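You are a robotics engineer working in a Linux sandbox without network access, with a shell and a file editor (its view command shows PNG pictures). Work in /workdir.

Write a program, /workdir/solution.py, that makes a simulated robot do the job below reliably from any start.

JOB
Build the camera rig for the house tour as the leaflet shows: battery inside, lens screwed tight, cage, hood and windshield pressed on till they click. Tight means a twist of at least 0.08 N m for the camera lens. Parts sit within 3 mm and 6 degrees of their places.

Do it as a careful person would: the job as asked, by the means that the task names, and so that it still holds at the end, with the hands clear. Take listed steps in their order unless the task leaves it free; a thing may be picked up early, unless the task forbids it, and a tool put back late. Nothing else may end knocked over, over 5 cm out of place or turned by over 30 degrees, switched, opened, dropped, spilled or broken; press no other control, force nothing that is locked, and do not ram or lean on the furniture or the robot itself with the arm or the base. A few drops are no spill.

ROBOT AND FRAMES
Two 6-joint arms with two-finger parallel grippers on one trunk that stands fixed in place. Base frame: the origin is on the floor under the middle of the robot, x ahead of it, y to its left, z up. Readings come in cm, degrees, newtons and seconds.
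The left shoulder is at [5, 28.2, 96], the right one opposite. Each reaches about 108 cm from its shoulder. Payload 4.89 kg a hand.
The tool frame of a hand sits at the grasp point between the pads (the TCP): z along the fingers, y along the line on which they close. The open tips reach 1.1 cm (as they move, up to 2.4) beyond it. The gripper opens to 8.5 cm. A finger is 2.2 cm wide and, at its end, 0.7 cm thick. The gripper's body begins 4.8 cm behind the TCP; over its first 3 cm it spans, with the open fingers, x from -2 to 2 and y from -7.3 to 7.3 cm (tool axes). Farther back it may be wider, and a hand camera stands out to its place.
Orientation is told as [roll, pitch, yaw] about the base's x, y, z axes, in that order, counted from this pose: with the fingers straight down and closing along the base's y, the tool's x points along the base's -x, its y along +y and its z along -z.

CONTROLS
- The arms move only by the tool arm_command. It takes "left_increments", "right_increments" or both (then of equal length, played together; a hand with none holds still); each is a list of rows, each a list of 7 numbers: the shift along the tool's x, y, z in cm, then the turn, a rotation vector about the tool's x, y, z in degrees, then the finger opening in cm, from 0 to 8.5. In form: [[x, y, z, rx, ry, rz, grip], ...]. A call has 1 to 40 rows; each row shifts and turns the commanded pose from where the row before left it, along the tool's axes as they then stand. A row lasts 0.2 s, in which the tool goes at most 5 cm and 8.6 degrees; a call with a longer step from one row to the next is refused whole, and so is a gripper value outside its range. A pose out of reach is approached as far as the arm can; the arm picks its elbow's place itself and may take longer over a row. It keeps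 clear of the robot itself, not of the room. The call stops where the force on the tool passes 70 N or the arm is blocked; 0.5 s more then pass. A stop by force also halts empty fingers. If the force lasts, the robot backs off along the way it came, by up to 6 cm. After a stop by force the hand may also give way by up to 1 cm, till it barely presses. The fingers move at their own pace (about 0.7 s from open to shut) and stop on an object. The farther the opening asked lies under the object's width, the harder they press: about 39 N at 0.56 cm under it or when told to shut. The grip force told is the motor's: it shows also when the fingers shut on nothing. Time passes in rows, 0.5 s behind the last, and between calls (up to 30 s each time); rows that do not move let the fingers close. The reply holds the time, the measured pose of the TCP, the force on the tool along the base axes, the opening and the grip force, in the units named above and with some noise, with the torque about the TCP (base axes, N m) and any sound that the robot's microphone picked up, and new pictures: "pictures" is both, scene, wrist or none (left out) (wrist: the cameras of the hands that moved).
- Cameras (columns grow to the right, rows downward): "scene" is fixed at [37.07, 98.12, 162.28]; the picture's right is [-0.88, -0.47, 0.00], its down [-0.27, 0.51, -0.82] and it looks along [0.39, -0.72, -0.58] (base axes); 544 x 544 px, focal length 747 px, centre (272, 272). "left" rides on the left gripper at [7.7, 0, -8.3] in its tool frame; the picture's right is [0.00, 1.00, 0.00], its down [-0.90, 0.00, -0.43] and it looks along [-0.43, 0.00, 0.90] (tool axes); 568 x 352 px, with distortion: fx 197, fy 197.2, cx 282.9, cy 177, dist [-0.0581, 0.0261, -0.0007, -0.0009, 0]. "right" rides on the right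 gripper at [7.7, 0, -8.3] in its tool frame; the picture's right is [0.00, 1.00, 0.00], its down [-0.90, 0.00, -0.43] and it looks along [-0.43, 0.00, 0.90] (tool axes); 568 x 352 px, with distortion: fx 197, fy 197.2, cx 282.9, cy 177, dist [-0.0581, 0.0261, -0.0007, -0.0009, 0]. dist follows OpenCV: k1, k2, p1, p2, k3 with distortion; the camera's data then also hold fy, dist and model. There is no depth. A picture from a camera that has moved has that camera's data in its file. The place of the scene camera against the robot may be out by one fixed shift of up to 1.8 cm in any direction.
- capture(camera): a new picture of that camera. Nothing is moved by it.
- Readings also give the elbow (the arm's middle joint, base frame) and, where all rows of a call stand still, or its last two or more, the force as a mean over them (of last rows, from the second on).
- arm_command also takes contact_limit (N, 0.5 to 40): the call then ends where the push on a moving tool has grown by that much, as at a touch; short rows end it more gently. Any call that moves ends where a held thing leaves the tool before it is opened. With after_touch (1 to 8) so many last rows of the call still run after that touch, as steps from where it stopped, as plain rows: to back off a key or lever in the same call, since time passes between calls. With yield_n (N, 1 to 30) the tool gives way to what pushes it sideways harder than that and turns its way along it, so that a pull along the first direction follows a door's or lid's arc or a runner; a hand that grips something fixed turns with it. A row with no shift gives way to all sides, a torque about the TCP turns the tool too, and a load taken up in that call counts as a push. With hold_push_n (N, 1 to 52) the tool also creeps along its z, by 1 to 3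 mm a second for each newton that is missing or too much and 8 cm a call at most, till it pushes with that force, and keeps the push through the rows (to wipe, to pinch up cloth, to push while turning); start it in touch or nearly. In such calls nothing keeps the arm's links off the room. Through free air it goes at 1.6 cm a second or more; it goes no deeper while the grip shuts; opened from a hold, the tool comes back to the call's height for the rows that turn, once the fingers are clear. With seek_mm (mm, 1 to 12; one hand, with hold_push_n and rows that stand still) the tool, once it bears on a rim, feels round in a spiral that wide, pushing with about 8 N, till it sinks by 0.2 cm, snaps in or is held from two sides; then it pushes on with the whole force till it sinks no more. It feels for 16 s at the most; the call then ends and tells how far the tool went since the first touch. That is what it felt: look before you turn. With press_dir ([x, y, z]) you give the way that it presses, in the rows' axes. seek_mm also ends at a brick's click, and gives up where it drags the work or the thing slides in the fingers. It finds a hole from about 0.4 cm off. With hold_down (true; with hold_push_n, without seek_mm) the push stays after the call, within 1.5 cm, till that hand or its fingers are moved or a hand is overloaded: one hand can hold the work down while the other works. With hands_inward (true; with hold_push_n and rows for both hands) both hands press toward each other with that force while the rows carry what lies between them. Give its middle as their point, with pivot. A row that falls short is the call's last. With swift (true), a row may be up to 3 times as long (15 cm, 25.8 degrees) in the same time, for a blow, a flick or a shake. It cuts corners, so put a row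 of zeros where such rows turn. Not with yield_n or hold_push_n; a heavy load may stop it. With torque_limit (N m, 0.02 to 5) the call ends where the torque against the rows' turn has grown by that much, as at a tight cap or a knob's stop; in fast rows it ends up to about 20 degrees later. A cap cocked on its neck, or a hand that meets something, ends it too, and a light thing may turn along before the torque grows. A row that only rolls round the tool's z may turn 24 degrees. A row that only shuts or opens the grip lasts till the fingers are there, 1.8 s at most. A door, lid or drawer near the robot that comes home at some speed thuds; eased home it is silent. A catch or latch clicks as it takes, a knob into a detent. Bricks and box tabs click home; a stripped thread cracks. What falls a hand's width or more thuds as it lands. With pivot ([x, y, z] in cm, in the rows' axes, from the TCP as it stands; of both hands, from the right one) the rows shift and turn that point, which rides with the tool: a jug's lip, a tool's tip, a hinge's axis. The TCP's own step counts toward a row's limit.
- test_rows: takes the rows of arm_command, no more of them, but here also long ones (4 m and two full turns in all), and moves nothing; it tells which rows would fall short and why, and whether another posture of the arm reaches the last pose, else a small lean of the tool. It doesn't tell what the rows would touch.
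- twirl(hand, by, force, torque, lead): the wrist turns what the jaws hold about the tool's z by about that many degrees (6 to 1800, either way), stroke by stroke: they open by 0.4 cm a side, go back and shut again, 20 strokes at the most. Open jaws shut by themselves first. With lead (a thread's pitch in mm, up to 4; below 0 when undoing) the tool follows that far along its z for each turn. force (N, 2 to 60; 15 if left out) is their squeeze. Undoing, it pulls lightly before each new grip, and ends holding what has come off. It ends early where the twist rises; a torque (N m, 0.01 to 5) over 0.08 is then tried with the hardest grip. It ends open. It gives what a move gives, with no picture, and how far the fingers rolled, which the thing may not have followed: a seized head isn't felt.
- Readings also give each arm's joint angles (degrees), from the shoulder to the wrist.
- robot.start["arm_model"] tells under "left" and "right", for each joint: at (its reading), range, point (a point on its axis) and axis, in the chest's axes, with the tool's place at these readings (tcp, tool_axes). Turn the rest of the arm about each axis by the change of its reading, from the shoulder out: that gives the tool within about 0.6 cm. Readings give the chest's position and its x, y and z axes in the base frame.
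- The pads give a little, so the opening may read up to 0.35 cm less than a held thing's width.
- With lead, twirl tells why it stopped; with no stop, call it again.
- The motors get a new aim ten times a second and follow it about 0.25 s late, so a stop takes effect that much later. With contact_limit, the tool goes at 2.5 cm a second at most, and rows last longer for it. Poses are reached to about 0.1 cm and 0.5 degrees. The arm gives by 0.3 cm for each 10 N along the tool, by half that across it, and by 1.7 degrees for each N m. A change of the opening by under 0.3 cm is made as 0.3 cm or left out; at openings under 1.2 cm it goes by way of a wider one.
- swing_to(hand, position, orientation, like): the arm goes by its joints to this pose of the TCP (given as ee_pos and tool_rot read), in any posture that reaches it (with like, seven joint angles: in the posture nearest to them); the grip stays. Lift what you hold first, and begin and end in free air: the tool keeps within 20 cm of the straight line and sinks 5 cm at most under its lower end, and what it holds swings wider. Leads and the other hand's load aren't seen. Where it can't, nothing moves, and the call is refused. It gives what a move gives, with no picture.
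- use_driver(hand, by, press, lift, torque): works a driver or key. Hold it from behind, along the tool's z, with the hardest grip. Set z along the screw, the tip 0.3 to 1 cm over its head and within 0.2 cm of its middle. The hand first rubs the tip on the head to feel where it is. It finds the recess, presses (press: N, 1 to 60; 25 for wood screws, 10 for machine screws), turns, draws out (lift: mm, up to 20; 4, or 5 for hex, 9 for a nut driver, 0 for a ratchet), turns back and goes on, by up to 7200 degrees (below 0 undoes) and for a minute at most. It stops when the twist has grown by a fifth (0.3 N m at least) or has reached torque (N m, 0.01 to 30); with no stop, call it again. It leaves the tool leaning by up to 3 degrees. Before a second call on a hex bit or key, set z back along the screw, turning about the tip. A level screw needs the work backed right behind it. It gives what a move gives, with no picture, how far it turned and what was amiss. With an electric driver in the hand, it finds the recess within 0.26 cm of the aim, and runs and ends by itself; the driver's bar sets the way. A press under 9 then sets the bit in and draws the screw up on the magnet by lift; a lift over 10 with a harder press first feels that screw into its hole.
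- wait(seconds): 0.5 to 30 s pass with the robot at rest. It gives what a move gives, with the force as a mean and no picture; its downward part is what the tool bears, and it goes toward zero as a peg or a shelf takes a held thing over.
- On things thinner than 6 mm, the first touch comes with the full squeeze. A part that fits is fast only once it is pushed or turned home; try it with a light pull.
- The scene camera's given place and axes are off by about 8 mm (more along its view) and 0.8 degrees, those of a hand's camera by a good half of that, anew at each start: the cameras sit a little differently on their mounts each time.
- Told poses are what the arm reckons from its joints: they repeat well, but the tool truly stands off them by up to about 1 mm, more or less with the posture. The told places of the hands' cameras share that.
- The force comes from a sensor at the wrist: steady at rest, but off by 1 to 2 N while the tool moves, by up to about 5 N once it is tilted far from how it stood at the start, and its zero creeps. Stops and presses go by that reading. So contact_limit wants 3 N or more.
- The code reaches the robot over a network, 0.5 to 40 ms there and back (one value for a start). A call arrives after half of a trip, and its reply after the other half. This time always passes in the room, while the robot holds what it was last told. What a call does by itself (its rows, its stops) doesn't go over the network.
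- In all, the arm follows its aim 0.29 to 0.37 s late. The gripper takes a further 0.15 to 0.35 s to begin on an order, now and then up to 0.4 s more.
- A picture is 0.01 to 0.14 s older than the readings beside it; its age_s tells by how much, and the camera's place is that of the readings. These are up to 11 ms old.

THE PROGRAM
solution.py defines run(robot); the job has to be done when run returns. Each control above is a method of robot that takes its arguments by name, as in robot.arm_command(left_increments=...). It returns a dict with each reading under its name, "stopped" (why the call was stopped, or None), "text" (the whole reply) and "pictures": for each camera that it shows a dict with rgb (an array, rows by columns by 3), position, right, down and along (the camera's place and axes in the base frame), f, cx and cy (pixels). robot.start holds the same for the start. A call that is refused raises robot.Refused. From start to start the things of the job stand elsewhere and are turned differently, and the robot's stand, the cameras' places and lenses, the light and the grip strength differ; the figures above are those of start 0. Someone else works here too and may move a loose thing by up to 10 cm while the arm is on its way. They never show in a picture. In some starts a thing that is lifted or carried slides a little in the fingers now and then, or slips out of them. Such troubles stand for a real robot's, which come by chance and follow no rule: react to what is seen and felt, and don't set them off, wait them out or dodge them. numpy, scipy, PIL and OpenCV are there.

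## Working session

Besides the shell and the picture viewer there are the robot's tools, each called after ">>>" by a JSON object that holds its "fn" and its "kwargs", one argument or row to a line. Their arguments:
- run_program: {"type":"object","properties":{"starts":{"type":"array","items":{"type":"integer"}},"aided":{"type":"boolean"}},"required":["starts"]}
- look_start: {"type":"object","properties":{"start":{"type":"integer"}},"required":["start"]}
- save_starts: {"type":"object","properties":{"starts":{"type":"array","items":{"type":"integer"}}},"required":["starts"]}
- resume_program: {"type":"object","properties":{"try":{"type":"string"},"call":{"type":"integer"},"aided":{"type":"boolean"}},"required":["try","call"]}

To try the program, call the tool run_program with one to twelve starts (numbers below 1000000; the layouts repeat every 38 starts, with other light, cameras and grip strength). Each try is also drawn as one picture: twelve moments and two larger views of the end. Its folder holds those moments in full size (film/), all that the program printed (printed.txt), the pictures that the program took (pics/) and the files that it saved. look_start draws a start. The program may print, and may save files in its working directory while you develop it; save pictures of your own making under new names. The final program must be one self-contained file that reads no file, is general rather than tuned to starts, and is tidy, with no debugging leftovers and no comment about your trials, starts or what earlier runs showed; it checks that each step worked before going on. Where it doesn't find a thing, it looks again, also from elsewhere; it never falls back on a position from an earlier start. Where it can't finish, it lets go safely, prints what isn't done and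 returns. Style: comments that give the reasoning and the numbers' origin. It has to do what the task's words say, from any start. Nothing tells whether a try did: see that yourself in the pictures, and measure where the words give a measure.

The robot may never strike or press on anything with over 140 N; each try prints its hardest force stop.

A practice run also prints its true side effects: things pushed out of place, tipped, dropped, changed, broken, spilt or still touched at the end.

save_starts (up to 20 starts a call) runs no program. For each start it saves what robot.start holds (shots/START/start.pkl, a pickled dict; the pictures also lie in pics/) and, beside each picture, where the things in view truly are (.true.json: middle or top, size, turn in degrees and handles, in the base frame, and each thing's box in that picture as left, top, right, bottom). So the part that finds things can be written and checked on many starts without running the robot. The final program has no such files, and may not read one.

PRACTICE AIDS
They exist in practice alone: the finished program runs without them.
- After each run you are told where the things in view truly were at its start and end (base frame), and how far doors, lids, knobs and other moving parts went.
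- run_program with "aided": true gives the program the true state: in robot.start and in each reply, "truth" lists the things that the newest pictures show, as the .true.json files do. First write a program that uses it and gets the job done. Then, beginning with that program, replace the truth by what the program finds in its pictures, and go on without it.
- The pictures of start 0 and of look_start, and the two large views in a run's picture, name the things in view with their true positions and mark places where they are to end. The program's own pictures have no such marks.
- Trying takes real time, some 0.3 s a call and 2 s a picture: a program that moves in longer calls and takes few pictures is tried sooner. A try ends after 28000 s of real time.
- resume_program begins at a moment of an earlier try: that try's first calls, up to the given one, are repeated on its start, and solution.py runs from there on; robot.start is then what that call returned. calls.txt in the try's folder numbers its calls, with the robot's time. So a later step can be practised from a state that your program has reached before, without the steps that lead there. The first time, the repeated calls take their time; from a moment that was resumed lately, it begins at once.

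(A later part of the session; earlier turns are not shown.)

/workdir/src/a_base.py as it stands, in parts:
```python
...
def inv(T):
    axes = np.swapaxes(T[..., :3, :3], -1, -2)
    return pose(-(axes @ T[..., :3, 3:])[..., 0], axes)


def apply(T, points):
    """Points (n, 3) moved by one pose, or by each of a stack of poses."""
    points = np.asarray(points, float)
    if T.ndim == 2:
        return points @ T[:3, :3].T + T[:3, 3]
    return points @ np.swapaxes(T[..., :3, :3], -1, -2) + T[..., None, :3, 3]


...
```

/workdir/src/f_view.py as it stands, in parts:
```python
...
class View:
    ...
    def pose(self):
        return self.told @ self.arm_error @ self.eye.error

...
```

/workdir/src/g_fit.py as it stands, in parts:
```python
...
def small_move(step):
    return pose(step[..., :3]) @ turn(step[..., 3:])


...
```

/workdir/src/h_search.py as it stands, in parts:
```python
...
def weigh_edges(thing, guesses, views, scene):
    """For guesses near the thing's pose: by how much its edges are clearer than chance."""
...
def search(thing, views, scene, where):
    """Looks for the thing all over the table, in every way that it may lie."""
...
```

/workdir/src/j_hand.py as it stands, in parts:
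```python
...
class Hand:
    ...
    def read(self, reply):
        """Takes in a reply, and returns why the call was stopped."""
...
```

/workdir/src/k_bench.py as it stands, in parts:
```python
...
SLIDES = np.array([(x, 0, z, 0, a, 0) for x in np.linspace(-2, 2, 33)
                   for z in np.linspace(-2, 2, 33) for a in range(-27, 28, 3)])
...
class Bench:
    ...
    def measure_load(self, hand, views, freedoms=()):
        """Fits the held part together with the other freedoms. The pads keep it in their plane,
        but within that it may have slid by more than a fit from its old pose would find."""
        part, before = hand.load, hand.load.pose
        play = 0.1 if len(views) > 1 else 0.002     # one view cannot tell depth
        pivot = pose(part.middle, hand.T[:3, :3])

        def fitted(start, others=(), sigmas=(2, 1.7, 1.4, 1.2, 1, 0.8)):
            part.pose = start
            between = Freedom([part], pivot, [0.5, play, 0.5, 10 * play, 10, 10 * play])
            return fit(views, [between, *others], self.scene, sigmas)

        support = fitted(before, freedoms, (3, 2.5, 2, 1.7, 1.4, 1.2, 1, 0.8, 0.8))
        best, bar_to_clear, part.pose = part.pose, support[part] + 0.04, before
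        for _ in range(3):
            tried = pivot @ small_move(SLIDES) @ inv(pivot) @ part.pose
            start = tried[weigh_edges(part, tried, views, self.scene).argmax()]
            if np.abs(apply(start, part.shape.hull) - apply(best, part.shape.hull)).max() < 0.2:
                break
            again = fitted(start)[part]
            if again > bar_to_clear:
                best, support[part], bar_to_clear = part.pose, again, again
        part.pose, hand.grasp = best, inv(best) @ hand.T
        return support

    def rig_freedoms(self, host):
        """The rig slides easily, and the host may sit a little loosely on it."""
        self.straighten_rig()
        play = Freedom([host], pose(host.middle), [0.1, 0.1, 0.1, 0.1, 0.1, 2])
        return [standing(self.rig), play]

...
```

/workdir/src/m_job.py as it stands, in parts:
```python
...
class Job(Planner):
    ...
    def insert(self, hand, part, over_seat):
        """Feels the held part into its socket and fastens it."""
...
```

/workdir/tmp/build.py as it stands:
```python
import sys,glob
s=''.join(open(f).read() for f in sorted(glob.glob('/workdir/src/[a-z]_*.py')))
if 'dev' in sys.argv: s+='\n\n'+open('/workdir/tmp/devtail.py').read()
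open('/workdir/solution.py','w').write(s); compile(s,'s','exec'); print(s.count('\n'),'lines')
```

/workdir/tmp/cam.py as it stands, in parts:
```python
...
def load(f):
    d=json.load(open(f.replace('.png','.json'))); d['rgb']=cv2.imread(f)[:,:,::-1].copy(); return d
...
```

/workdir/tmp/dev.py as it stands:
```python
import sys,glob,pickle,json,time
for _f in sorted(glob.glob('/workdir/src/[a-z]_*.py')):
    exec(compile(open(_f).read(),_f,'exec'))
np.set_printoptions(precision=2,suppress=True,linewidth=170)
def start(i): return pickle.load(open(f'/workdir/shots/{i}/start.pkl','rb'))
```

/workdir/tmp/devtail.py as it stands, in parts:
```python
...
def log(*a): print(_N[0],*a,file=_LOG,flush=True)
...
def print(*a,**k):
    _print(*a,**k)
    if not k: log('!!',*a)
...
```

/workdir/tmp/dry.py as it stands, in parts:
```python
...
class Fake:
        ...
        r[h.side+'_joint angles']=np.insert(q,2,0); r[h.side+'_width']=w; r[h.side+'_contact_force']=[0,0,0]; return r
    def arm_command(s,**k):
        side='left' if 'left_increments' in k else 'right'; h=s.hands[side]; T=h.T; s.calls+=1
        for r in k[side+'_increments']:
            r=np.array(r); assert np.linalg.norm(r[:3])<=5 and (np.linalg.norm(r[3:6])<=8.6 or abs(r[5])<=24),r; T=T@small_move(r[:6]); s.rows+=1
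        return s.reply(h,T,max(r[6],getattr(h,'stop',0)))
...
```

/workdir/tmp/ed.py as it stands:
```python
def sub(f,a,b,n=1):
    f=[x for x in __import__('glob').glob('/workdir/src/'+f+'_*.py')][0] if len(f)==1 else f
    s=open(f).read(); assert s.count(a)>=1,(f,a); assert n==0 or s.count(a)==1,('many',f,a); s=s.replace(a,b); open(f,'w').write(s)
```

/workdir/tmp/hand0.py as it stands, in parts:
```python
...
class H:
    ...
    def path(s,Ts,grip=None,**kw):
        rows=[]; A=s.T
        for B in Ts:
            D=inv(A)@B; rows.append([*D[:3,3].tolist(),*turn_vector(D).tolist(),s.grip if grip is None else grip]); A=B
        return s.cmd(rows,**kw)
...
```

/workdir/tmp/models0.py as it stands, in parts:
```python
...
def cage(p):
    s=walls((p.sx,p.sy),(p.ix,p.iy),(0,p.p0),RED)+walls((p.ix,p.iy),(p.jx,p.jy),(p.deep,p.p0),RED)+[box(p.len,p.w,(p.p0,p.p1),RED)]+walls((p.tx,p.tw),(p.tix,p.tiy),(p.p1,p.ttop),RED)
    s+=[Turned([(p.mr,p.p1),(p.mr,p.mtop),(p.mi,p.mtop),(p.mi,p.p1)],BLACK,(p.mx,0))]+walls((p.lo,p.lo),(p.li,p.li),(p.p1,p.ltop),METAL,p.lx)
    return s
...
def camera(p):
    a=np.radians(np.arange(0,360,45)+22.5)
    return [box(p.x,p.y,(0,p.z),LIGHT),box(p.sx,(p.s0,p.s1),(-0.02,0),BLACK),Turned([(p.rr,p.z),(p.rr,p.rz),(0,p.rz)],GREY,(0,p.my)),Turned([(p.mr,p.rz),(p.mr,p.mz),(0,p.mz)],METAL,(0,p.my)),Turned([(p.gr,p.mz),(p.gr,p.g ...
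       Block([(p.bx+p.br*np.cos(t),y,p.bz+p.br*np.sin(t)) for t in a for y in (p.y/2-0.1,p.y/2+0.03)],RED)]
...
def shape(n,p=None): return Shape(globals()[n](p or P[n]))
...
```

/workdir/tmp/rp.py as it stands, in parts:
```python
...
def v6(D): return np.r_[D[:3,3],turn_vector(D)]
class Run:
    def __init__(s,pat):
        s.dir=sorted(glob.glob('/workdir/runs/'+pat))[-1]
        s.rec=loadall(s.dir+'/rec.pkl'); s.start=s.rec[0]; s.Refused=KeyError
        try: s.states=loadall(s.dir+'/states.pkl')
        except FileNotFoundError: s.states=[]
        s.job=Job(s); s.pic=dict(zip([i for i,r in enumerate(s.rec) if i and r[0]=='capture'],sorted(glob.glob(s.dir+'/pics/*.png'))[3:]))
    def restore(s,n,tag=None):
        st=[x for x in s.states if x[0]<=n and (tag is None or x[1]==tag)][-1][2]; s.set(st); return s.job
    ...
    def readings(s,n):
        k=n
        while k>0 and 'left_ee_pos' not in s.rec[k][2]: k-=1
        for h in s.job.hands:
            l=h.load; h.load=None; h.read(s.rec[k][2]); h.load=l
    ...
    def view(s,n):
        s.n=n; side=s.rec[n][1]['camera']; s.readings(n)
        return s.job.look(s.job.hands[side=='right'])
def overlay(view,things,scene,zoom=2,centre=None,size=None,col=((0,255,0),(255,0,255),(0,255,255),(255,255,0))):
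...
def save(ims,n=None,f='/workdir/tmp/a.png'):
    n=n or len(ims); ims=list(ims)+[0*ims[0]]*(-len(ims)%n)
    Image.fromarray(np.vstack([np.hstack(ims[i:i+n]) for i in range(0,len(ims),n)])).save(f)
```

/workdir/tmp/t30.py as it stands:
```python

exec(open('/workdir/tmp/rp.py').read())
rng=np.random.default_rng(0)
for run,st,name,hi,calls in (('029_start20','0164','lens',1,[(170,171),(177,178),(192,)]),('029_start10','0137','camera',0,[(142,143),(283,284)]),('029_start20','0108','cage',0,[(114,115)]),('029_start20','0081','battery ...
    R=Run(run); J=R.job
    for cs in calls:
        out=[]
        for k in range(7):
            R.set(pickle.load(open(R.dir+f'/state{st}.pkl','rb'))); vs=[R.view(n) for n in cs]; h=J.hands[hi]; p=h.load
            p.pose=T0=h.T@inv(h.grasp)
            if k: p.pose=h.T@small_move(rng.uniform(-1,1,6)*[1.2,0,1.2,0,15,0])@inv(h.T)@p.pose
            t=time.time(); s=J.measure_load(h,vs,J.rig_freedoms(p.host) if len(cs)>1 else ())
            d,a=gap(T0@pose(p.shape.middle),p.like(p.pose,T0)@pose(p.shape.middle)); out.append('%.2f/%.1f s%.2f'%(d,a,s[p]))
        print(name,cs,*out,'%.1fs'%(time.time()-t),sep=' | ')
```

```bash
cd /workdir && python - <<'E'
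import sys; sys.path.insert(0,'tmp')
from ed import sub
s=open('src/k_bench.py').read()
i=s.index('        best, bar_to_clear, part.pose'); j=s.index('    def rig_freedoms')
s=s[:i]+'''        results, part.pose = [(support[part] + 0.04, support[part], part.pose)], before
        tried = pivot @ small_move(SLIDES) @ inv(pivot) @ before
        scores = weigh_edges(part, tried, views, self.scene)
        scores[scores < 0.8 * scores.max()] = -np.inf
        corners = apply(tried, part.shape.hull[::len(part.shape.hull) // 8])
        for _ in range(4):      # the best guesses that are 2.5 mm or more from all that are done
            done = apply(results[-1][2], part.shape.hull[::len(part.shape.hull) // 8])
            scores[np.abs(corners - done).max((1, 2)) < 0.25] = -np.inf
            if scores.max() > -np.inf:
                k = scores.argmax()
                scores[np.abs(corners - corners[k]).max((1, 2)) < 0.25] = -np.inf
                again = fitted(tried[k])[part]
                results.append((again, again, part.pose))
        _, support[part], part.pose = max(results, key=lambda result: result[0])
        hand.grasp = inv(part.pose) @ hand.T
        return support

'''+s[j:]
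open('src/k_bench.py','w').write(s)
E
python tmp/t30.py; python tmp/build.py dev
```

```text
lens | (170, 171) | 0.22/0.9 s0.78 | 0.19/0.6 s0.80 | 0.21/0.1 s0.80 | 0.19/0.7 s0.79 | 0.20/0.3 s0.80 | 1.19/6.4 s0.46 | 0.20/0.4 s0.80 | 1.1s
lens | (177, 178) | 0.24/1.0 s0.76 | 0.21/0.8 s0.75 | 0.23/0.8 s0.77 | 0.20/0.6 s0.76 | 0.80/25.6 s0.50 | 0.41/6.1 s0.50 | 0.21/0.5 s0.76 | 1.1s
lens | (192,) | 0.13/1.2 s0.72 | 0.13/1.2 s0.72 | 0.13/1.1 s0.73 | 0.14/1.2 s0.73 | 0.15/1.2 s0.74 | 0.12/1.2 s0.73 | 0.47/6.3 s0.61 | 0.4s
camera | (142, 143) | 0.20/0.8 s0.84 | 0.16/0.9 s0.85 | 0.13/0.6 s0.83 | 0.13/0.5 s0.84 | 0.13/0.5 s0.83 | 0.13/0.6 s0.83 | 0.13/0.5 s0.83 | 1.1s
camera | (283, 284) | 0.21/0.8 s0.76 | 0.22/6.6 s0.71 | 0.15/1.3 s0.75 | 0.15/1.0 s0.73 | 0.15/0.8 s0.74 | 0.15/0.8 s0.75 | 0.16/1.0 s0.75 | 1.2s
cage | (114, 115) | 0.37/0.7 s0.87 | 0.36/0.8 s0.89 | 0.36/0.8 s0.89 | 0.36/0.8 s0.89 | 0.34/0.8 s0.90 | 0.36/0.8 s0.89 | 0.37/0.7 s0.87 | 0.9s
battery | (86, 87) | 0.08/0.5 s0.93 | 0.10/0.5 s0.93 | 0.11/0.5 s0.93 | 0.10/0.5 s0.93 | 0.10/0.6 s0.93 | 0.10/0.5 s0.93 | 0.10/0.6 s0.93 | 0.7s
2193 lines
```

>>> {"fn": "run_program", "kwargs": {
  "starts": [20,10,6,8]
}}

```text
start 20: the program ran to its end; ended at 842 s after 389 calls; force stops 0; side effects: none; picture: runs/030_start20/film.png
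truly, at the start (base frame, cm): tripod grip middle [73.6, -1.4, 79.0], turned 4.0 degrees; battery pack middle [66.5, 22.9, 77.1], turned 16.0 degrees; video camera middle [88.2, 22.5, 76.6], turned 80.0 degrees; video light middle [90.2, -21.1, 78.0], turned 129.0 degrees; light filter middle [70.1, -31.3, 77.4], turned -99.0 degrees; microphone middle [74.5, -18.2, 78.8], turned 49.0 degrees; camera cage middle [92.1, 40.5, 77.4], turned -154.0 degrees; camera lens middle [77.0, -13.5, 76.3], turned 5.0 degrees; lens hood middle [65.6, -17.5, 75.5], turned -7.0 degrees; foam windshield middle [95.1, -18.3, 76.9], turned -91.0 degrees; parts board middle [82.7, 31.9, 75.0], turned -90.0 degrees; parts board middle [78.3, -25.0, 75.2], turned -99.0 degrees
truly, at the end (base frame, cm): tripod grip middle [79.0, 1.2, 79.0], turned -90.0 degrees; video camera middle [76.7, 1.2, 89.0], turned -90.0 degrees; video light middle [90.2, -21.1, 78.0], turned 129.0 degrees; light filter middle [70.1, -31.3, 77.4], turned -99.0 degrees; microphone middle [74.5, -18.2, 78.8], turned 49.0 degrees; camera cage middle [76.9, 1.2, 85.4], turned -90.0 degrees; camera lens middle [73.8, 1.2, 89.6], turned 90.0 degrees; lens hood middle [71.9, 1.2, 89.6], turned -90.0 degrees; foam windshield middle [95.1, -18.3, 76.9], turned -91.0 degrees
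Looking again, since the hood does not sit as it should.
Looking again, since the hood is no longer where it was.
Looking again, since the hood is no longer where it was.
Looking again, since the hood is no longer where it was.
Not done: hood, light, filter, microphone, windshield
calls 389 967s

start 10: the program ran to its end; ended at 1068 s after 539 calls; force stops 0; side effects: rig shield is still touched; picture: runs/030_start10/film.png
truly, at the start (base frame, cm): tripod grip middle [73.4, -2.3, 79.0], turned -168.0 degrees; battery pack middle [94.2, 19.7, 77.9], turned 63.0 degrees; video camera middle [71.7, 28.7, 76.6], turned -48.0 degrees; video light middle [92.3, -20.8, 78.0], turned 109.0 degrees; light filter middle [73.9, -38.0, 77.4], turned -90.0 degrees; microphone middle [91.4, -40.5, 78.8], turned -173.0 degrees; camera cage middle [86.8, 32.6, 77.4], turned -127.0 degrees; camera lens middle [66.3, -24.2, 75.5], turned -2.0 degrees; lens hood middle [79.4, -26.6, 75.8], turned -18.0 degrees; foam windshield middle [92.3, -28.8, 77.6], turned 45.0 degrees; parts board middle [81.0, -30.5, 75.2], turned -90.0 degrees
truly, at the end (base frame, cm): tripod grip middle [78.8, 0.2, 79.0], turned -89.0 degrees; video camera middle [76.5, 0.2, 89.0], turned -89.0 degrees; video light middle [76.6, -6.7, 89.4], turned -89.0 degrees; light filter middle [75.6, -6.7, 91.4], turned -89.0 degrees; microphone middle [76.6, 6.9, 90.3], turned 92.0 degrees; camera cage middle [76.7, 0.2, 85.4], turned -89.0 degrees; camera lens middle [73.6, 0.1, 89.6], turned 91.0 degrees; lens hood middle [71.7, 0.1, 89.6], turned -89.0 degrees; foam windshield middle [72.0, -49.8, 87.7], turned 89.0 degrees; parts board middle [81.0, -30.5, 75.2],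 turned -90.0 degrees
Looking again, since the camera does not go on.
Looking again, since the hood does not sit as it should.
Looking again, since the windshield does not go on.
Looking again, since the filter is not found.
Not done: filter, windshield
calls 539 1375s

start 6: the program ran to its end; ended at 631 s after 278 calls; force stops 0; side effects: none; picture: runs/030_start6/film.png
truly, at the start (base frame, cm): tripod grip middle [74.0, 10.9, 79.0], turned 73.0 degrees; battery pack middle [69.3, 25.9, 77.9], turned 142.0 degrees; video camera middle [78.2, 34.7, 76.6], turned 164.0 degrees; video light middle [95.5, -32.4, 77.2], turned 125.0 degrees; light filter middle [73.9, -28.0, 77.4], turned -90.0 degrees; microphone middle [88.9, -23.6, 78.8], turned -143.0 degrees; camera cage middle [90.1, 37.8, 77.4], turned 58.0 degrees; camera lens middle [69.4, -7.7, 76.0], turned 2.0 degrees; lens hood middle [66.1, -30.4, 75.0], turned 8.0 degrees; foam windshield middle [65.7, -18.9, 76.9], turned -115.0 degrees; parts board middle [80.8, 36.4, 75.0], turned -92.0 degrees; parts board middle [81.0, -20.5, 75.2], turned -90.0 degrees
truly, at the end (base frame, cm): tripod grip middle [78.8, 4.3, 79.0], turned -90.0 degrees; video camera middle [76.5, 4.2, 89.0], turned -89.0 degrees; video light middle [76.5, -2.7, 89.4], turned -89.0 degrees; light filter middle [73.8, -27.5, 77.9], turned -91.0 degrees; microphone middle [88.8, -23.7, 78.8], turned -144.0 degrees; camera cage middle [76.7, 4.3, 85.4], turned -89.0 degrees; camera lens middle [73.7, 4.2, 89.6], turned 91.0 degrees; lens hood middle [71.7, 4.2, 89.6], turned -89.0 degrees; foam windshield middle [65.7, -18.9, 76.9], turned -115.0 degrees; parts board middle [80.9, -20.5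, 75.2], turned -91.0 degrees; parts board middle [80.8, 36.4, 75.0], turned -92.0 degrees
Looking again, since the filter has slipped out of the right hand.
Looking again, since the right arm finds no free way.
Looking again, since the right arm finds no free way.
Looking again, since the right arm finds no free way.
the right arm finds no free way
Not done: filter, microphone, windshield
calls 278 796s

start 8: the program ran to its end; ended at 777 s after 367 calls; force stops 0; side effects: none; picture: runs/030_start8/film.png
truly, at the start (base frame, cm): tripod grip middle [83.8, 3.4, 79.0], turned -86.0 degrees; battery pack middle [72.1, 26.5, 77.9], turned 149.0 degrees; video camera middle [69.8, 36.3, 76.6], turned -16.0 degrees; video light middle [73.3, -30.3, 78.0], turned 138.0 degrees; light filter middle [75.6, -39.3, 77.4], turned -88.0 degrees; microphone middle [88.5, -42.5, 78.8], turned -18.0 degrees; camera cage middle [89.8, 33.8, 77.4], turned 173.0 degrees; camera lens middle [65.6, -23.7, 75.5], turned 74.0 degrees; lens hood middle [90.4, -36.4, 75.8], turned 164.0 degrees; foam windshield middle [94.2, -20.3, 77.6], turned 37.0 degrees; parts board middle [82.4, -31.5, 75.2], turned -88.0 degrees; parts board middle [79.8, 29.9, 75.0], turned -85.0 degrees
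truly, at the end (base frame, cm): tripod grip middle [76.7, 4.1, 79.0], turned -74.0 degrees; video camera middle [74.5, 3.5, 89.0], turned -74.0 degrees; video light middle [73.3, -30.3, 78.0], turned 138.0 degrees; light filter middle [75.6, -39.3, 77.4], turned -88.0 degrees; microphone middle [88.5, -42.5, 78.8], turned -18.0 degrees; camera cage middle [74.7, 3.6, 85.4], turned -74.0 degrees; camera lens middle [71.8, 2.8, 89.6], turned 105.0 degrees; lens hood middle [69.9, 2.3, 89.6], turned 105.0 degrees; foam windshield middle [94.2, -20.3, 77.6], turned 37.0 degrees
Looking again, since the tripod is no longer where it was.
Looking again, since the hood does not sit as it should.
Looking again, since the hood is not found.
Looking again, since the hood is not found.
Not done: hood, light, filter, microphone, windshield
calls 367 909s
```

```bash
cd /workdir && cat > tmp/lg.py <<'E'
import sys,glob,re
# lg.py run_glob [from] [to] [regex]
for d in sorted(glob.glob('/workdir/runs/'+sys.argv[1])):
    a=int(sys.argv[2]) if len(sys.argv)>2 else 0; b=int(sys.argv[3]) if len(sys.argv)>3 else 99999; pat=sys.argv[4] if len(sys.argv)>4 else ''
    print('==',d[14:])
    for l in open(d+'/log.txt'):
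        m=re.match(r'(\d+) ',l)
        if not m or not a<=int(m[1])<=b or not re.search(pat,l): continue
        l=re.sub(r'\s+',' ',l); l=l.replace('[ ','[').replace(' ]',']').replace('arm_command ','').replace("'contact_limit': ",'cl').replace('-0. ','0 ').replace('0. ','0 ').replace('-0.','-.').replace(' 0.',' .').replace('[0.','[.').replace('stopped in row','row').replace("'",'').replace('"','')
        l=re.sub(r' \((left|right) hand','',l)
        print(l[:200])
E
python tmp/lg.py '030*' 0 9999 'SEATED|!!'; python tmp/lg.py 030_start10 125 200 | grep -v find
```

```text
== 030_start10
99 SEATED battery [-.04 -.04 .02 -.16 .27 -.31] .89 
127 SEATED cage [0 -.02 .05 .25 .01 -.12] .91 
199 !! Looking again, since the camera does not go on. 
223 SEATED battery .0 
223 SEATED cage [-.05 .01 -.03 -.13 .13 -.04] .88 
240 SEATED camera [.01 .04 -.02 .06 -.26 .24] .81 
281 SEATED lens [-.04 -.01 .07 .21 .32 .] .84 
314 UNSEATED hood [.02 -.11 .5 -2.35 -.88 .] .44 
314 !! Looking again, since the hood does not sit as it should. 
367 SEATED battery .0 
367 SEATED cage [-.01 -.02 -.02 .19 .04 -.12] .89 
367 SEATED camera [0 .08 .02 .46 .06 .14] .9 
367 SEATED lens [.03 -.01 .05 -.25 -.03 -.] .79 
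367 SEATED hood [.07 0 .12 -1.81 -2.61 -.] .7 
391 SEATED light [-.03 .04 -.05 .42 .07 .41] .85 
417 SEATED filter [.02 -.03 -.03 -.37 -.08 -.2] .89 
445 SEATED microphone [-.01 -.04 -.04 -.02 -.02 -.] .88 
513 !! Looking again, since the windshield does not go on. 
537 SEATED battery .0 
537 SEATED cage [0 0 -.01 -.03 .03 -.1] .89 
537 SEATED camera [0 .04 -.01 .25 -.19 .17] .85 
537 SEATED lens [0 .12 .05 .41 .14 -.] .88 
537 SEATED hood [.05 .03 -.01 .72 .98 .] .66 
537 SEATED light [.13 .01 -.08 -.01 -1.15 .17] .63 
537 UNSEATED filter [0 0 0 0 0 .02] .0 
537 SEATED microphone [-.02 -.01 -.02 .03 -.06 -.] .87 
537 !! Looking again, since the filter is not found. 
539 !! Not done: filter, windshield 
539 !! calls 539 1375s 
== 030_start20
95 SEATED battery [0 0 .03 -.17 .17 -.06] .88 
122 SEATED cage [0 -.02 .03 .1 .07 .] .91 
150 SEATED camera [.03 .03 .02 .44 -.33 .31] .78 
189 SEATED lens [-.03 .01 .04 .42 .27 .] .79 
223 UNSEATED hood [-.16 -.05 .55 -1.72 4.24 -.] .4 
223 !! Looking again, since the hood does not sit as it should. 
275 SEATED battery .0 
275 SEATED cage [.01 -.04 -.01 .15 .05 .08] .88 
275 SEATED camera [-.02 .09 0 .79 .11 -.02] .91 
275 SEATED lens [-.03 .03 .03 .41 .21 .] .73 
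275 UNSEATED hood [-.18 0 .27 -1.55 6.64 -.] .47 
279 !! Looking again, since the hood is no longer where it was. 
329 SEATED battery .0 
329 SEATED cage [0 -.01 -.02 .1 .14 .] .87 
329 SEATED camera [-.03 .06 -.04 .4 .03 -.06] .9 
329 SEATED lens [.01 .04 .04 .36 -.12 .] .81 
333 !! Looking again, since the hood is no longer where it was. 
381 SEATED battery .0 
381 SEATED cage [.01 -.02 -.01 .05 .06 -.04] .88 
381 SEATED camera [-.02 .06 -.03 .49 -.02 -.05] .81 
381 SEATED lens [-.04 .05 .12 -.2 2.76 -.] .57 
385 !! Looking again, since the hood is no longer where it was. 
389 !! Not done: hood, light, filter, microphone, windshield 
389 !! calls 389 967s 
== 030_start6
101 SEATED battery [-.02 -.02 .04 -.59 .41 .32] .82 
128 SEATED cage [-.02 .01 .09 -.07 .03 .13] .83 
162 SEATED camera [.06 -.03 -.05 -1.11 -.6 .08] .78 
202 SEATED lens [-.03 -.02 .03 -.13 -.68 .] .69 
237 SEATED hood [-.04 -.12 .11 -1.46 -.13 -.] .56 
266 SEATED light [.08 .05 -.02 .7 -.06 .13] .76 
278 !! Looking again, since the filter has slipped out of the right hand. 
278 !! Looking again, since the right arm finds no free way. 
278 !! Looking again, since the right arm finds no free way. 
278 !! Looking again, since the right arm finds no free way. 
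278 !! the right arm finds no free way 
278 !! Not done: filter, microphone, windshield 
278 !! calls 278 796s 
== 030_start8
57 !! Looking again, since the tripod is no longer where it was. 
133 SEATED battery [.03 -.09 .04 -.66 .11 -.54] .94 
161 SEATED cage [0 -.03 .04 .37 0 -.08] .9 
187 SEATED camera [.02 .04 -.03 .39 .06 .02] .84 
225 SEATED lens [-.04 .02 .1 -.41 -.14 .] .79 
259 UNSEATED hood [.06 -.13 .7 2.29 -2.01 .] .49 
259 !! Looking again, since the hood does not sit as it should. 
314 SEATED battery .0 
314 SEATED cage [.02 -.03 -.02 .17 .17 -.11] .87 
314 SEATED camera [-.03 .08 0 .6 .09 .3] .87 
314 SEATED lens [.01 .06 .03 .39 -.23 .] .6 
314 UNSEATED hood [.15 -.13 .53 -1.07 -4.32 .] .34 
314 !! Looking again, since the hood is not found. 
365 SEATED battery .0 
365 SEATED cage [.02 -.01 -.01 .17 .1 -.01] .83 
365 SEATED camera [-.03 .07 -.04 .6 .03 .11] .81 
365 SEATED lens [-.03 -.01 .03 -.16 .24 -.] .37 
365 !! Looking again, since the hood is not found. 
367 !! Not done: hood, light, filter, microphone, windshield 
367 !! calls 367 909s 
== 030_start10
127 SEATED cage [0 -.02 .05 .25 .01 -.12] .91 
127 plan camera left w5.6 lean 60 final 345s 
133 confirm [.04 .13 -.04 -.09 -.08 .03] .92 
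137 closed camera 5.61 
138 plan camera left held final 362s 
145 load [.14 -.15 -.03 -.61 -.64 .18] .76 host [0 -.01 .03 .01 .07 .03] .88 rel [.02 4.05 .03 -.24 -.29 .3] 
148 load [.03 0 0 -.07 -.31 -.11] .78 host [.02 .01 .03 .02 .05 .02] .88 rel [.06 1.58 -.04 -.24 -.62 .17] 
151 > l {cl7} [.3, 1.4, -1.6] [row 9] 
151 at [.02 .96 -.01 -.04 .33 -.08] 
155 load [0 .02 .02 -.04 -.05 -.] .77 host [.03 .01 .03 0 .03 .05] .86 rel [-.02 1.55 .08 -.06 -.22 -.1] 
159 > l {cl7} [-.2, 1.8, -.4] [row 9] 
159 at [.03 1.15 .02 .44 .23 -.02] 
163 load [.02 -.01 -.03 .16 -.01 -.01] .77 host [.01 .01 .04 0 .04 .03] .87 rel [.05 1.52 -.03 .17 -.23 -.37] 
165 > l {cl7} [.1, 1.8, -1.1] [row 8] 
165 at [.11 1.1 -.03 -.22 -.29 .24] 
170 load [-.02 .02 0 .03 .02 .05] .78 host [.03 .01 .03 0 .05 .] .85 rel [-.01 1.57 -.02 .22 -.18 .12] 
172 > l {cl7} [.5, .5, .3] [row 8] 
172 at [-.2 1.23 -.01 .11 .27 -.48] 
176 load [0 -.01 -.01 -.05 .07 -.07] .79 host [.02 .01 .03 0 .03 -.] .87 rel [.07 1.51 0 -.34 -.28 .13] 
178 > l {cl7} [-.5, 2.1, .2] [row 8] 
178 at [.05 1.15 -.06 .26 .17 .21] 
182 load [-.01 .01 0 -.02 .01 -.04] .78 host [.02 .01 .03 -.01 .04 .02] .87 rel [.04 1.58 .06 .05 .13 -.26] 
185 > l {cl7} [1.0, 1.5, .7] [row 8] 
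185 at [-.04 1.13 .01 -.04 .13 -.08] 
189 load [.01 0 .01 .02 .01 .09] .77 host [.03 .01 .03 .01 .04 .04] .87 rel [-.01 1.53 .02 -.04 .17 .09] 
191 > l {cl7} [-1.8, .6, -2.2] [row 9] 
191 at [-.04 .98 -.03 .06 -.18 .34] 
195 load [0 .01 -.01 .02 -.07 -.] .78 host [.02 0 .03 0 .05 .02] .87 rel [.03 1.58 -.06 -.02 -.28 -.08] 
197 > l {cl7} [.3, 1.6, 1.6] [row 8] 
197 at [.06 1.14 .02 .28 .02 -.08] 
198 at [.05 1.47 .12 -.22 .01 .1] 
199 !! Looking again, since the camera does not go on. 
```

```bash
cd /workdir && cat >> tmp/rp.py <<'E'
def caps(R,a,b): return [n for n in R.pic if a<=n<=b]
def shot(R,n,names,zoom=3,size=380,fitit=None):
    J=R.restore(n); v=R.view(n); P={p.name:p for p in J.parts}
    for h in J.hands:
        if h.load: h.load.pose=h.T@inv(h.grasp)
    ts=[P[k] for k in names]
    return overlay(v,ts,J.scene,zoom,ts[0].middle,size)
E
python - <<'E'
exec(open('/workdir/tmp/rp.py').read())
R=Run('030_start20'); print(caps(R,190,224))
ims=[shot(R,n,['hood','lens'],4) for n in caps(R,190,224)[-8:]]
R=Run('030_start10'); print(caps(R,140,150))
save(ims,4)
E
```

```text
[195, 206, 207, 213, 214, 222, 223]
[144, 145, 147, 148]
```

View /workdir/tmp/a.png

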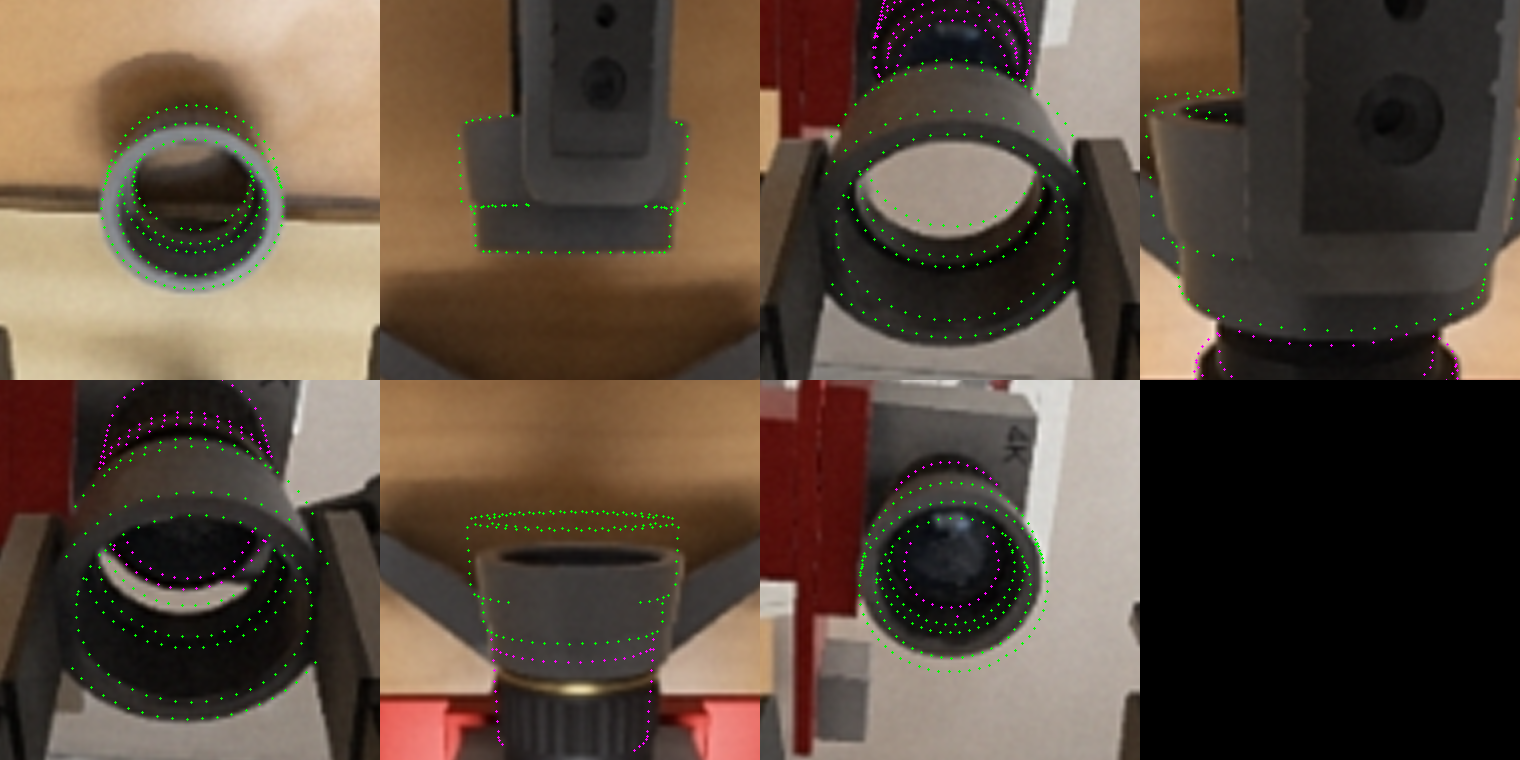

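```bash
cd /workdir && python tmp/lg.py 030_start10 223 240 | grep -v find | tail -n +4;  python tmp/lg.py 030_start10 445 514 | grep -v find | cut -c1-150 | head -24; python - <<'E'
exec(open('/workdir/tmp/rp.py').read())
R=Run('030_start10'); print(caps(R,223,240),caps(R,445,470))
ims=[shot(R,n,['camera','cage'],2) for n in (154,155)]+[shot(R,n,['camera','cage'],2) for n in caps(R,223,240)[-4:-2]]
ims+=[shot(R,n,['windshield','microphone'],3) for n in caps(R,446,470)[3:7]]
save(ims,4)
E
```

```text
223 plan camera left held final 516s 
231 load [-.03 -.05 .01 -.11 .28 .07] .76 host [.01 -.01 .03 -.01 .05 .03] .88 rel [-.01 4.09 .09 -.02 .08 -.33] 
234 load [.03 .04 0 -.03 -.23 -.19] .79 host [.02 .01 .04 0 .05 .02] .86 rel [.02 1.53 .01 .13 -.11 -.01] 
236 > l {cl7} [.4, .5, .8] [row 17] 
236 at [.03 .05 -.01 -.08 -.16 -.1] 
240 SEATED camera [.01 .04 -.02 .06 -.26 .24] .81 
240 plan lens right w3.3 lean 0 final 562s 
== 030_start10
445 SEATED microphone [-.01 -.04 -.04 -.02 -.02 -.] .88 
445 plan windshield right w3.4 lean 1 final 1134s 
451 confirm [-.03 .05 .1 .15 -.81 .03] .71 
455 closed windshield 2.48 
456 plan windshield right held final 1164s 
463 load [.16 -.11 .12 -2.31 -.5 -.] .80 host [.01 -.03 -.06 .01 0 -.11] .88 rel [.25 -.2 7.02 -2.1 -.37 -.] 
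466 load [.01 -.03 .02 .47 .91 .01] .69 host [.01 -.02 -.07 .01 -.01 -.02] .87 rel [.03 -.08 4.36 .09 .82 .] 
468 > r {cl3.5} [.8, -.3, 1.4] [row 7] 
468 at [-.04 .09 3.94 .3 .19 -.] 
472 load [-.01 .02 .01 .2 .48 .] .73 host [0 0 -.07 .01 0 -.02] .86 rel [.06 .06 4.31 -.05 .39 .] 
474 > r {cl3.5} [.6, .1, 1.3] [row 8] 
474 at [-.03 -.06 3.7 .02 -.11 -.] 
478 load [-.03 -.01 -.04 .08 .34 .] .73 host [.01 0 -.06 .02 0 .02] .87 rel [-.02 .08 4.23 .11 .23 .] 
480 > r {cl3.5} [.1, .6, 1.8] [row 9] 
480 at [.17 -.02 3.63 -.03 -.2 -.] 
484 load [.03 .01 -.02 .23 .28 -.] .72 host [.01 .01 -.06 .01 0 -.01] .87 rel [.07 .04 4.3 .35 .5 .] 
486 > r {cl3.5} [.5, .1, .8] [row 6] 
486 at [-.19 -.04 3.88 -.29 .01 -.] 
490 load [-.04 .01 .01 .2 .62 -.] .72 host [-.01 .01 -.06 .01 0 .04] .87 rel [-.03 .02 4.3 .41 .42 -.] 
493 > r {cl3.5} [.4, -.1, 1.4] [row 9] 
493 at [-.01 .03 3.64 -.23 .21 -.] 
497 load [-.01 .01 0 .31 .42 -.01] .71 host [0 0 -.06 .01 0 -.02] .86 rel [.07 .02 4.29 .58 .42 -.] 
499 > r {cl3.5} [.8, -.1, .7] [row 9] 
[223, 230, 231, 233, 234, 239, 240] [445, 451, 462, 463, 465, 466]
```

View /workdir/tmp/a.png

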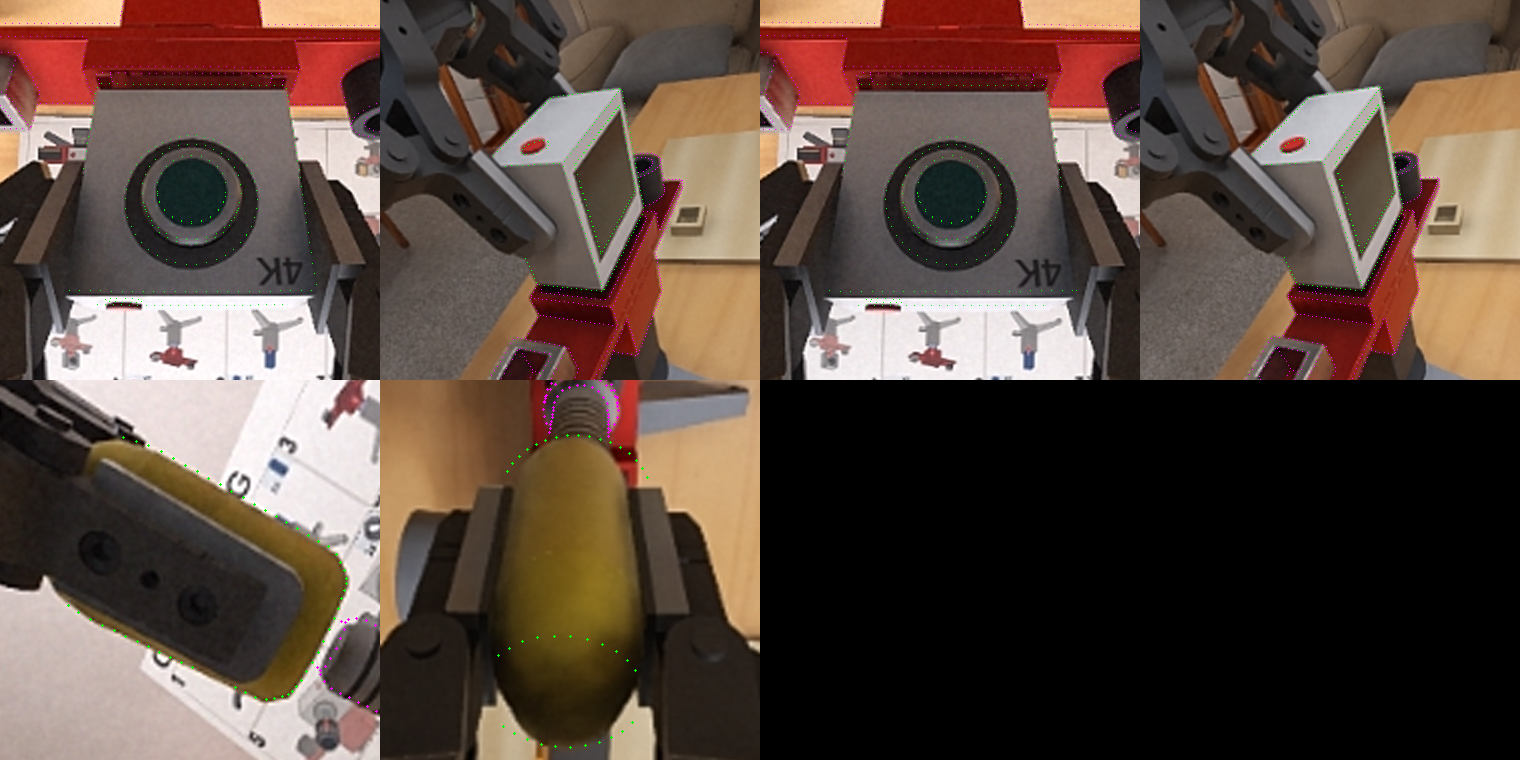

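```bash
cd /workdir && python - <<'E'
exec(open('/workdir/tmp/rp.py').read())
R=Run('030_start10'); J=R.restore(154); h=J.hands[0]; home=J.cage.pose@J.camera.seat; g=h.grasp
for n in list(range(146,199))+list(range(232,237)):
    name,k,r=R.rec[n]
    if name=='arm_command' and 'left_increments' in k:
        T0=h.T if n not in(146,232) else None
        R.readings(n); rows=np.array(k['left_increments'])
        print(n,len(rows),k.get('contact_limit',''),v6(inv(home)@h.T@inv(g)),r['left_ee_pos'],r['left_contact_force'],r['left_ft_torque'])
E
```

```text
146 2  [ 0.06  1.58 -0.04 -0.24 -0.62  0.17] [75.0, 0.22, 92.09] [0.5, 0.9, -1.1] [-0.07, 0.08, -0.08]
149 1  [-0.06  1.49 -0.02  0.16 -0.07 -0.09] [74.97, 0.31, 91.98] [0.3, 0.7, -0.9] [-0.05, 0.06, -0.07]
150 1  [ 0.07  1.6   0.    0.16 -0.12 -0.  ] [74.95, 0.18, 92.09] [0.0, 1.1, -1.3] [-0.11, 0.01, -0.1]
151 17 7 [ 0.02  0.96 -0.01 -0.04  0.33 -0.08] [74.96, 0.21, 91.46] [0.3, 1.4, -1.6] [-0.13, 0.15, -0.14]
152 4 15 [ 0.03  1.71 -0.06 -0.04  0.33 -0.08] [75.02, 0.2, 92.21] [0.3, 1.3, -2.1] [-0.13, -0.03, -0.11]
153 1  [-0.02  1.54  0.06 -0.04 -0.17 -0.09] [74.9, 0.27, 92.04] [0.5, 0.6, -1.6] [-0.05, 0.05, -0.05]
156 1  [ 0.02  1.49 -0.09 -0.14  0.33 -0.08] [75.05, 0.21, 92.0] [0.3, 1.0, -1.4] [-0.11, 0.03, -0.09]
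157 1  [-0.01  1.53  0.07 -0.04 -0.22  0.35] [74.89, 0.28, 92.03] [0.3, 1.1, -1.6] [-0.1, 0.02, -0.09]
158 1  [ 0.03  1.65 -0.11  0.26  0.34 -0.26] [75.06, 0.19, 92.14] [0.0, 1.6, -1.2] [-0.16, 0.03, -0.14]
159 17 7 [ 0.03  1.13  0.    0.46  0.28 -0.01] [74.94, 0.2, 91.61] [-0.2, 1.8, -0.4] [-0.08, -0.02, -0.09]
160 3 15 [ 0.01  1.51 -0.01 -0.04  0.18  0.17] [74.97, 0.23, 92.01] [-0.4, 1.2, -1.6] [-0.13, -0.07, -0.11]
161 1  [ 0.04  1.52 -0.02  0.06 -0.21 -0.34] [74.98, 0.21, 92.02] [-0.2, 1.2, -1.1] [-0.12, -0.01, -0.11]
164 1  [0.12 1.6  0.   0.16 0.28 0.17] [74.95, 0.12, 92.09] [0.4, 0.7, -2.2] [-0.04, -0.01, -0.07]
165 17 7 [ 0.1   1.1  -0.03 -0.34 -0.27  0.26] [74.99, 0.17, 91.62] [0.1, 1.8, -1.1] [-0.13, 0.04, -0.11]
166 3 15 [ 0.09  1.53 -0.04 -0.34 -0.22  0.35] [75.01, 0.18, 92.05] [-0.1, 1.2, -1.9] [-0.12, -0.05, -0.09]
167 1  [ 0.03  1.61  0.08 -0.05  0.29 -0.34] [74.88, 0.19, 92.11] [0.5, 0.7, -1.8] [-0.04, 0.04, -0.07]
168 1  [ 0.01  1.55 -0.03  0.06 -0.17  0.09] [74.98, 0.25, 92.05] [-0.1, 0.7, -2.0] [-0.06, -0.06, -0.07]
171 1  [-0.2   1.58  0.01 -0.44  0.28  0.01] [74.96, 0.43, 92.1] [0.2, 0.9, -1.6] [-0.08, -0.01, -0.07]
172 17 7 [-0.18  1.21 -0.02 -0.05  0.29 -0.51] [74.97, 0.4, 91.71] [0.5, 0.5, 0.3] [0.02, -0.05, -0.07]
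173 2 15 [-0.17  1.57 -0.03  0.06  0.18  0.  ] [74.98, 0.41, 92.07] [0.7, 0.8, -1.8] [-0.06, 0.07, -0.07]
174 1  [ 0.09  1.5  -0.   -0.44 -0.32  0.18] [74.97, 0.18, 92.02] [0.6, 0.9, -1.6] [-0.09, 0.07, -0.08]
177 1  [-0.01  1.58 -0.1   0.06  0.28  0.  ] [75.05, 0.24, 92.08] [-0.3, 1.7, -1.4] [-0.17, -0.04, -0.13]
178 17 7 [ 0.07  1.14 -0.07  0.16  0.13  0.26] [75.02, 0.18, 91.63] [-0.5, 2.1, 0.2] [-0.13, -0.04, -0.11]
179 3 15 [ 0.06  1.53 -0.17 -0.04  0.08 -0.17] [75.13, 0.18, 92.03] [0.4, 0.8, -2.2] [-0.07, 0.01, -0.08]
180 1  [ 0.06  1.57  0.07 -0.04  0.08 -0.17] [74.89, 0.18, 92.07] [0.6, 0.8, -1.8] [-0.06, 0.05, -0.07]
183 1  [-0.13  1.56  0.1  -0.24 -0.37  0.26] [74.86, 0.4, 92.07] [0.7, 0.8, -2.2] [-0.06, 0.03, -0.08]
184 1  [-0.01  1.51  0.15 -0.34  0.13  0.27] [74.81, 0.26, 92.03] [0.0, 1.3, -2.1] [-0.15, -0.05, -0.11]
185 16 7 [-0.02  1.11  0.02 -0.14  0.08  0.  ] [74.94, 0.26, 91.62] [1.0, 1.5, 0.7] [-0.13, -0.08, -0.18]
186 3 15 [ 0.04  1.55  0.15 -0.14  0.13  0.09] [74.81, 0.2, 92.06] [0.1, 1.3, -2.1] [-0.13, -0.04, -0.12]
187 1  [ 0.    1.51  0.01 -0.14  0.13  0.09] [74.95, 0.24, 92.02] [-0.5, 1.2, -1.6] [-0.11, -0.07, -0.11]
190 1  [-0.04  1.54 -0.14  0.26 -0.47 -0.09] [75.09, 0.31, 92.03] [-0.7, 0.8, -1.8] [-0.07, -0.11, -0.07]
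191 16 7 [-0.02  0.97 -0.03 -0.04 -0.22  0.35] [74.99, 0.29, 91.47] [-1.8, 0.6, -2.2] [-0.06, 0.12, -0.13]
192 3 15 [-0.07  1.64 -0.08 -0.04 -0.17 -0.09] [75.04, 0.32, 92.14] [0.4, 1.0, -1.7] [-0.09, 0.03, -0.07]
193 1  [ 0.04  1.56 -0.05 -0.14 -0.17 -0.08] [75.01, 0.21, 92.07] [0.5, 0.3, -1.8] [-0.01, 0.04, -0.02]
196 1  [0.05 1.52 0.12 0.07 0.33 0.43] [74.83, 0.19, 92.02] [0.4, 0.6, -1.0] [-0.03, 0.09, -0.05]
197 16 7 [ 0.08  1.12  0.02  0.16  0.13 -0.09] [74.93, 0.16, 91.61] [0.3, 1.6, 1.6] [-0.15, -0.03, -0.13]
198 3 15 [ 0.06  1.45  0.12 -0.34  0.13  0.09] [74.84, 0.18, 91.97] [0.0, 0.8, -1.6] [-0.07, -0.01, -0.06]
232 2  [ 0.03  1.52 -0.01  0.16 -0.07  0.08] [74.96, 0.22, 92.01] [0.3, 1.0, -0.9] [-0.11, 0.07, -0.07]
235 1  [ 0.04  1.6  -0.02  0.16 -0.07  0.08] [74.97, 0.21, 92.09] [0.4, 1.3, -0.7] [-0.14, 0.09, -0.09]
236 17 7 [ 0.04  0.04 -0.03 -0.04 -0.12  0.  ] [74.98, 0.21, 90.54] [0.4, 0.5, 0.8] [-0.05, 0.0, -0.07]
```

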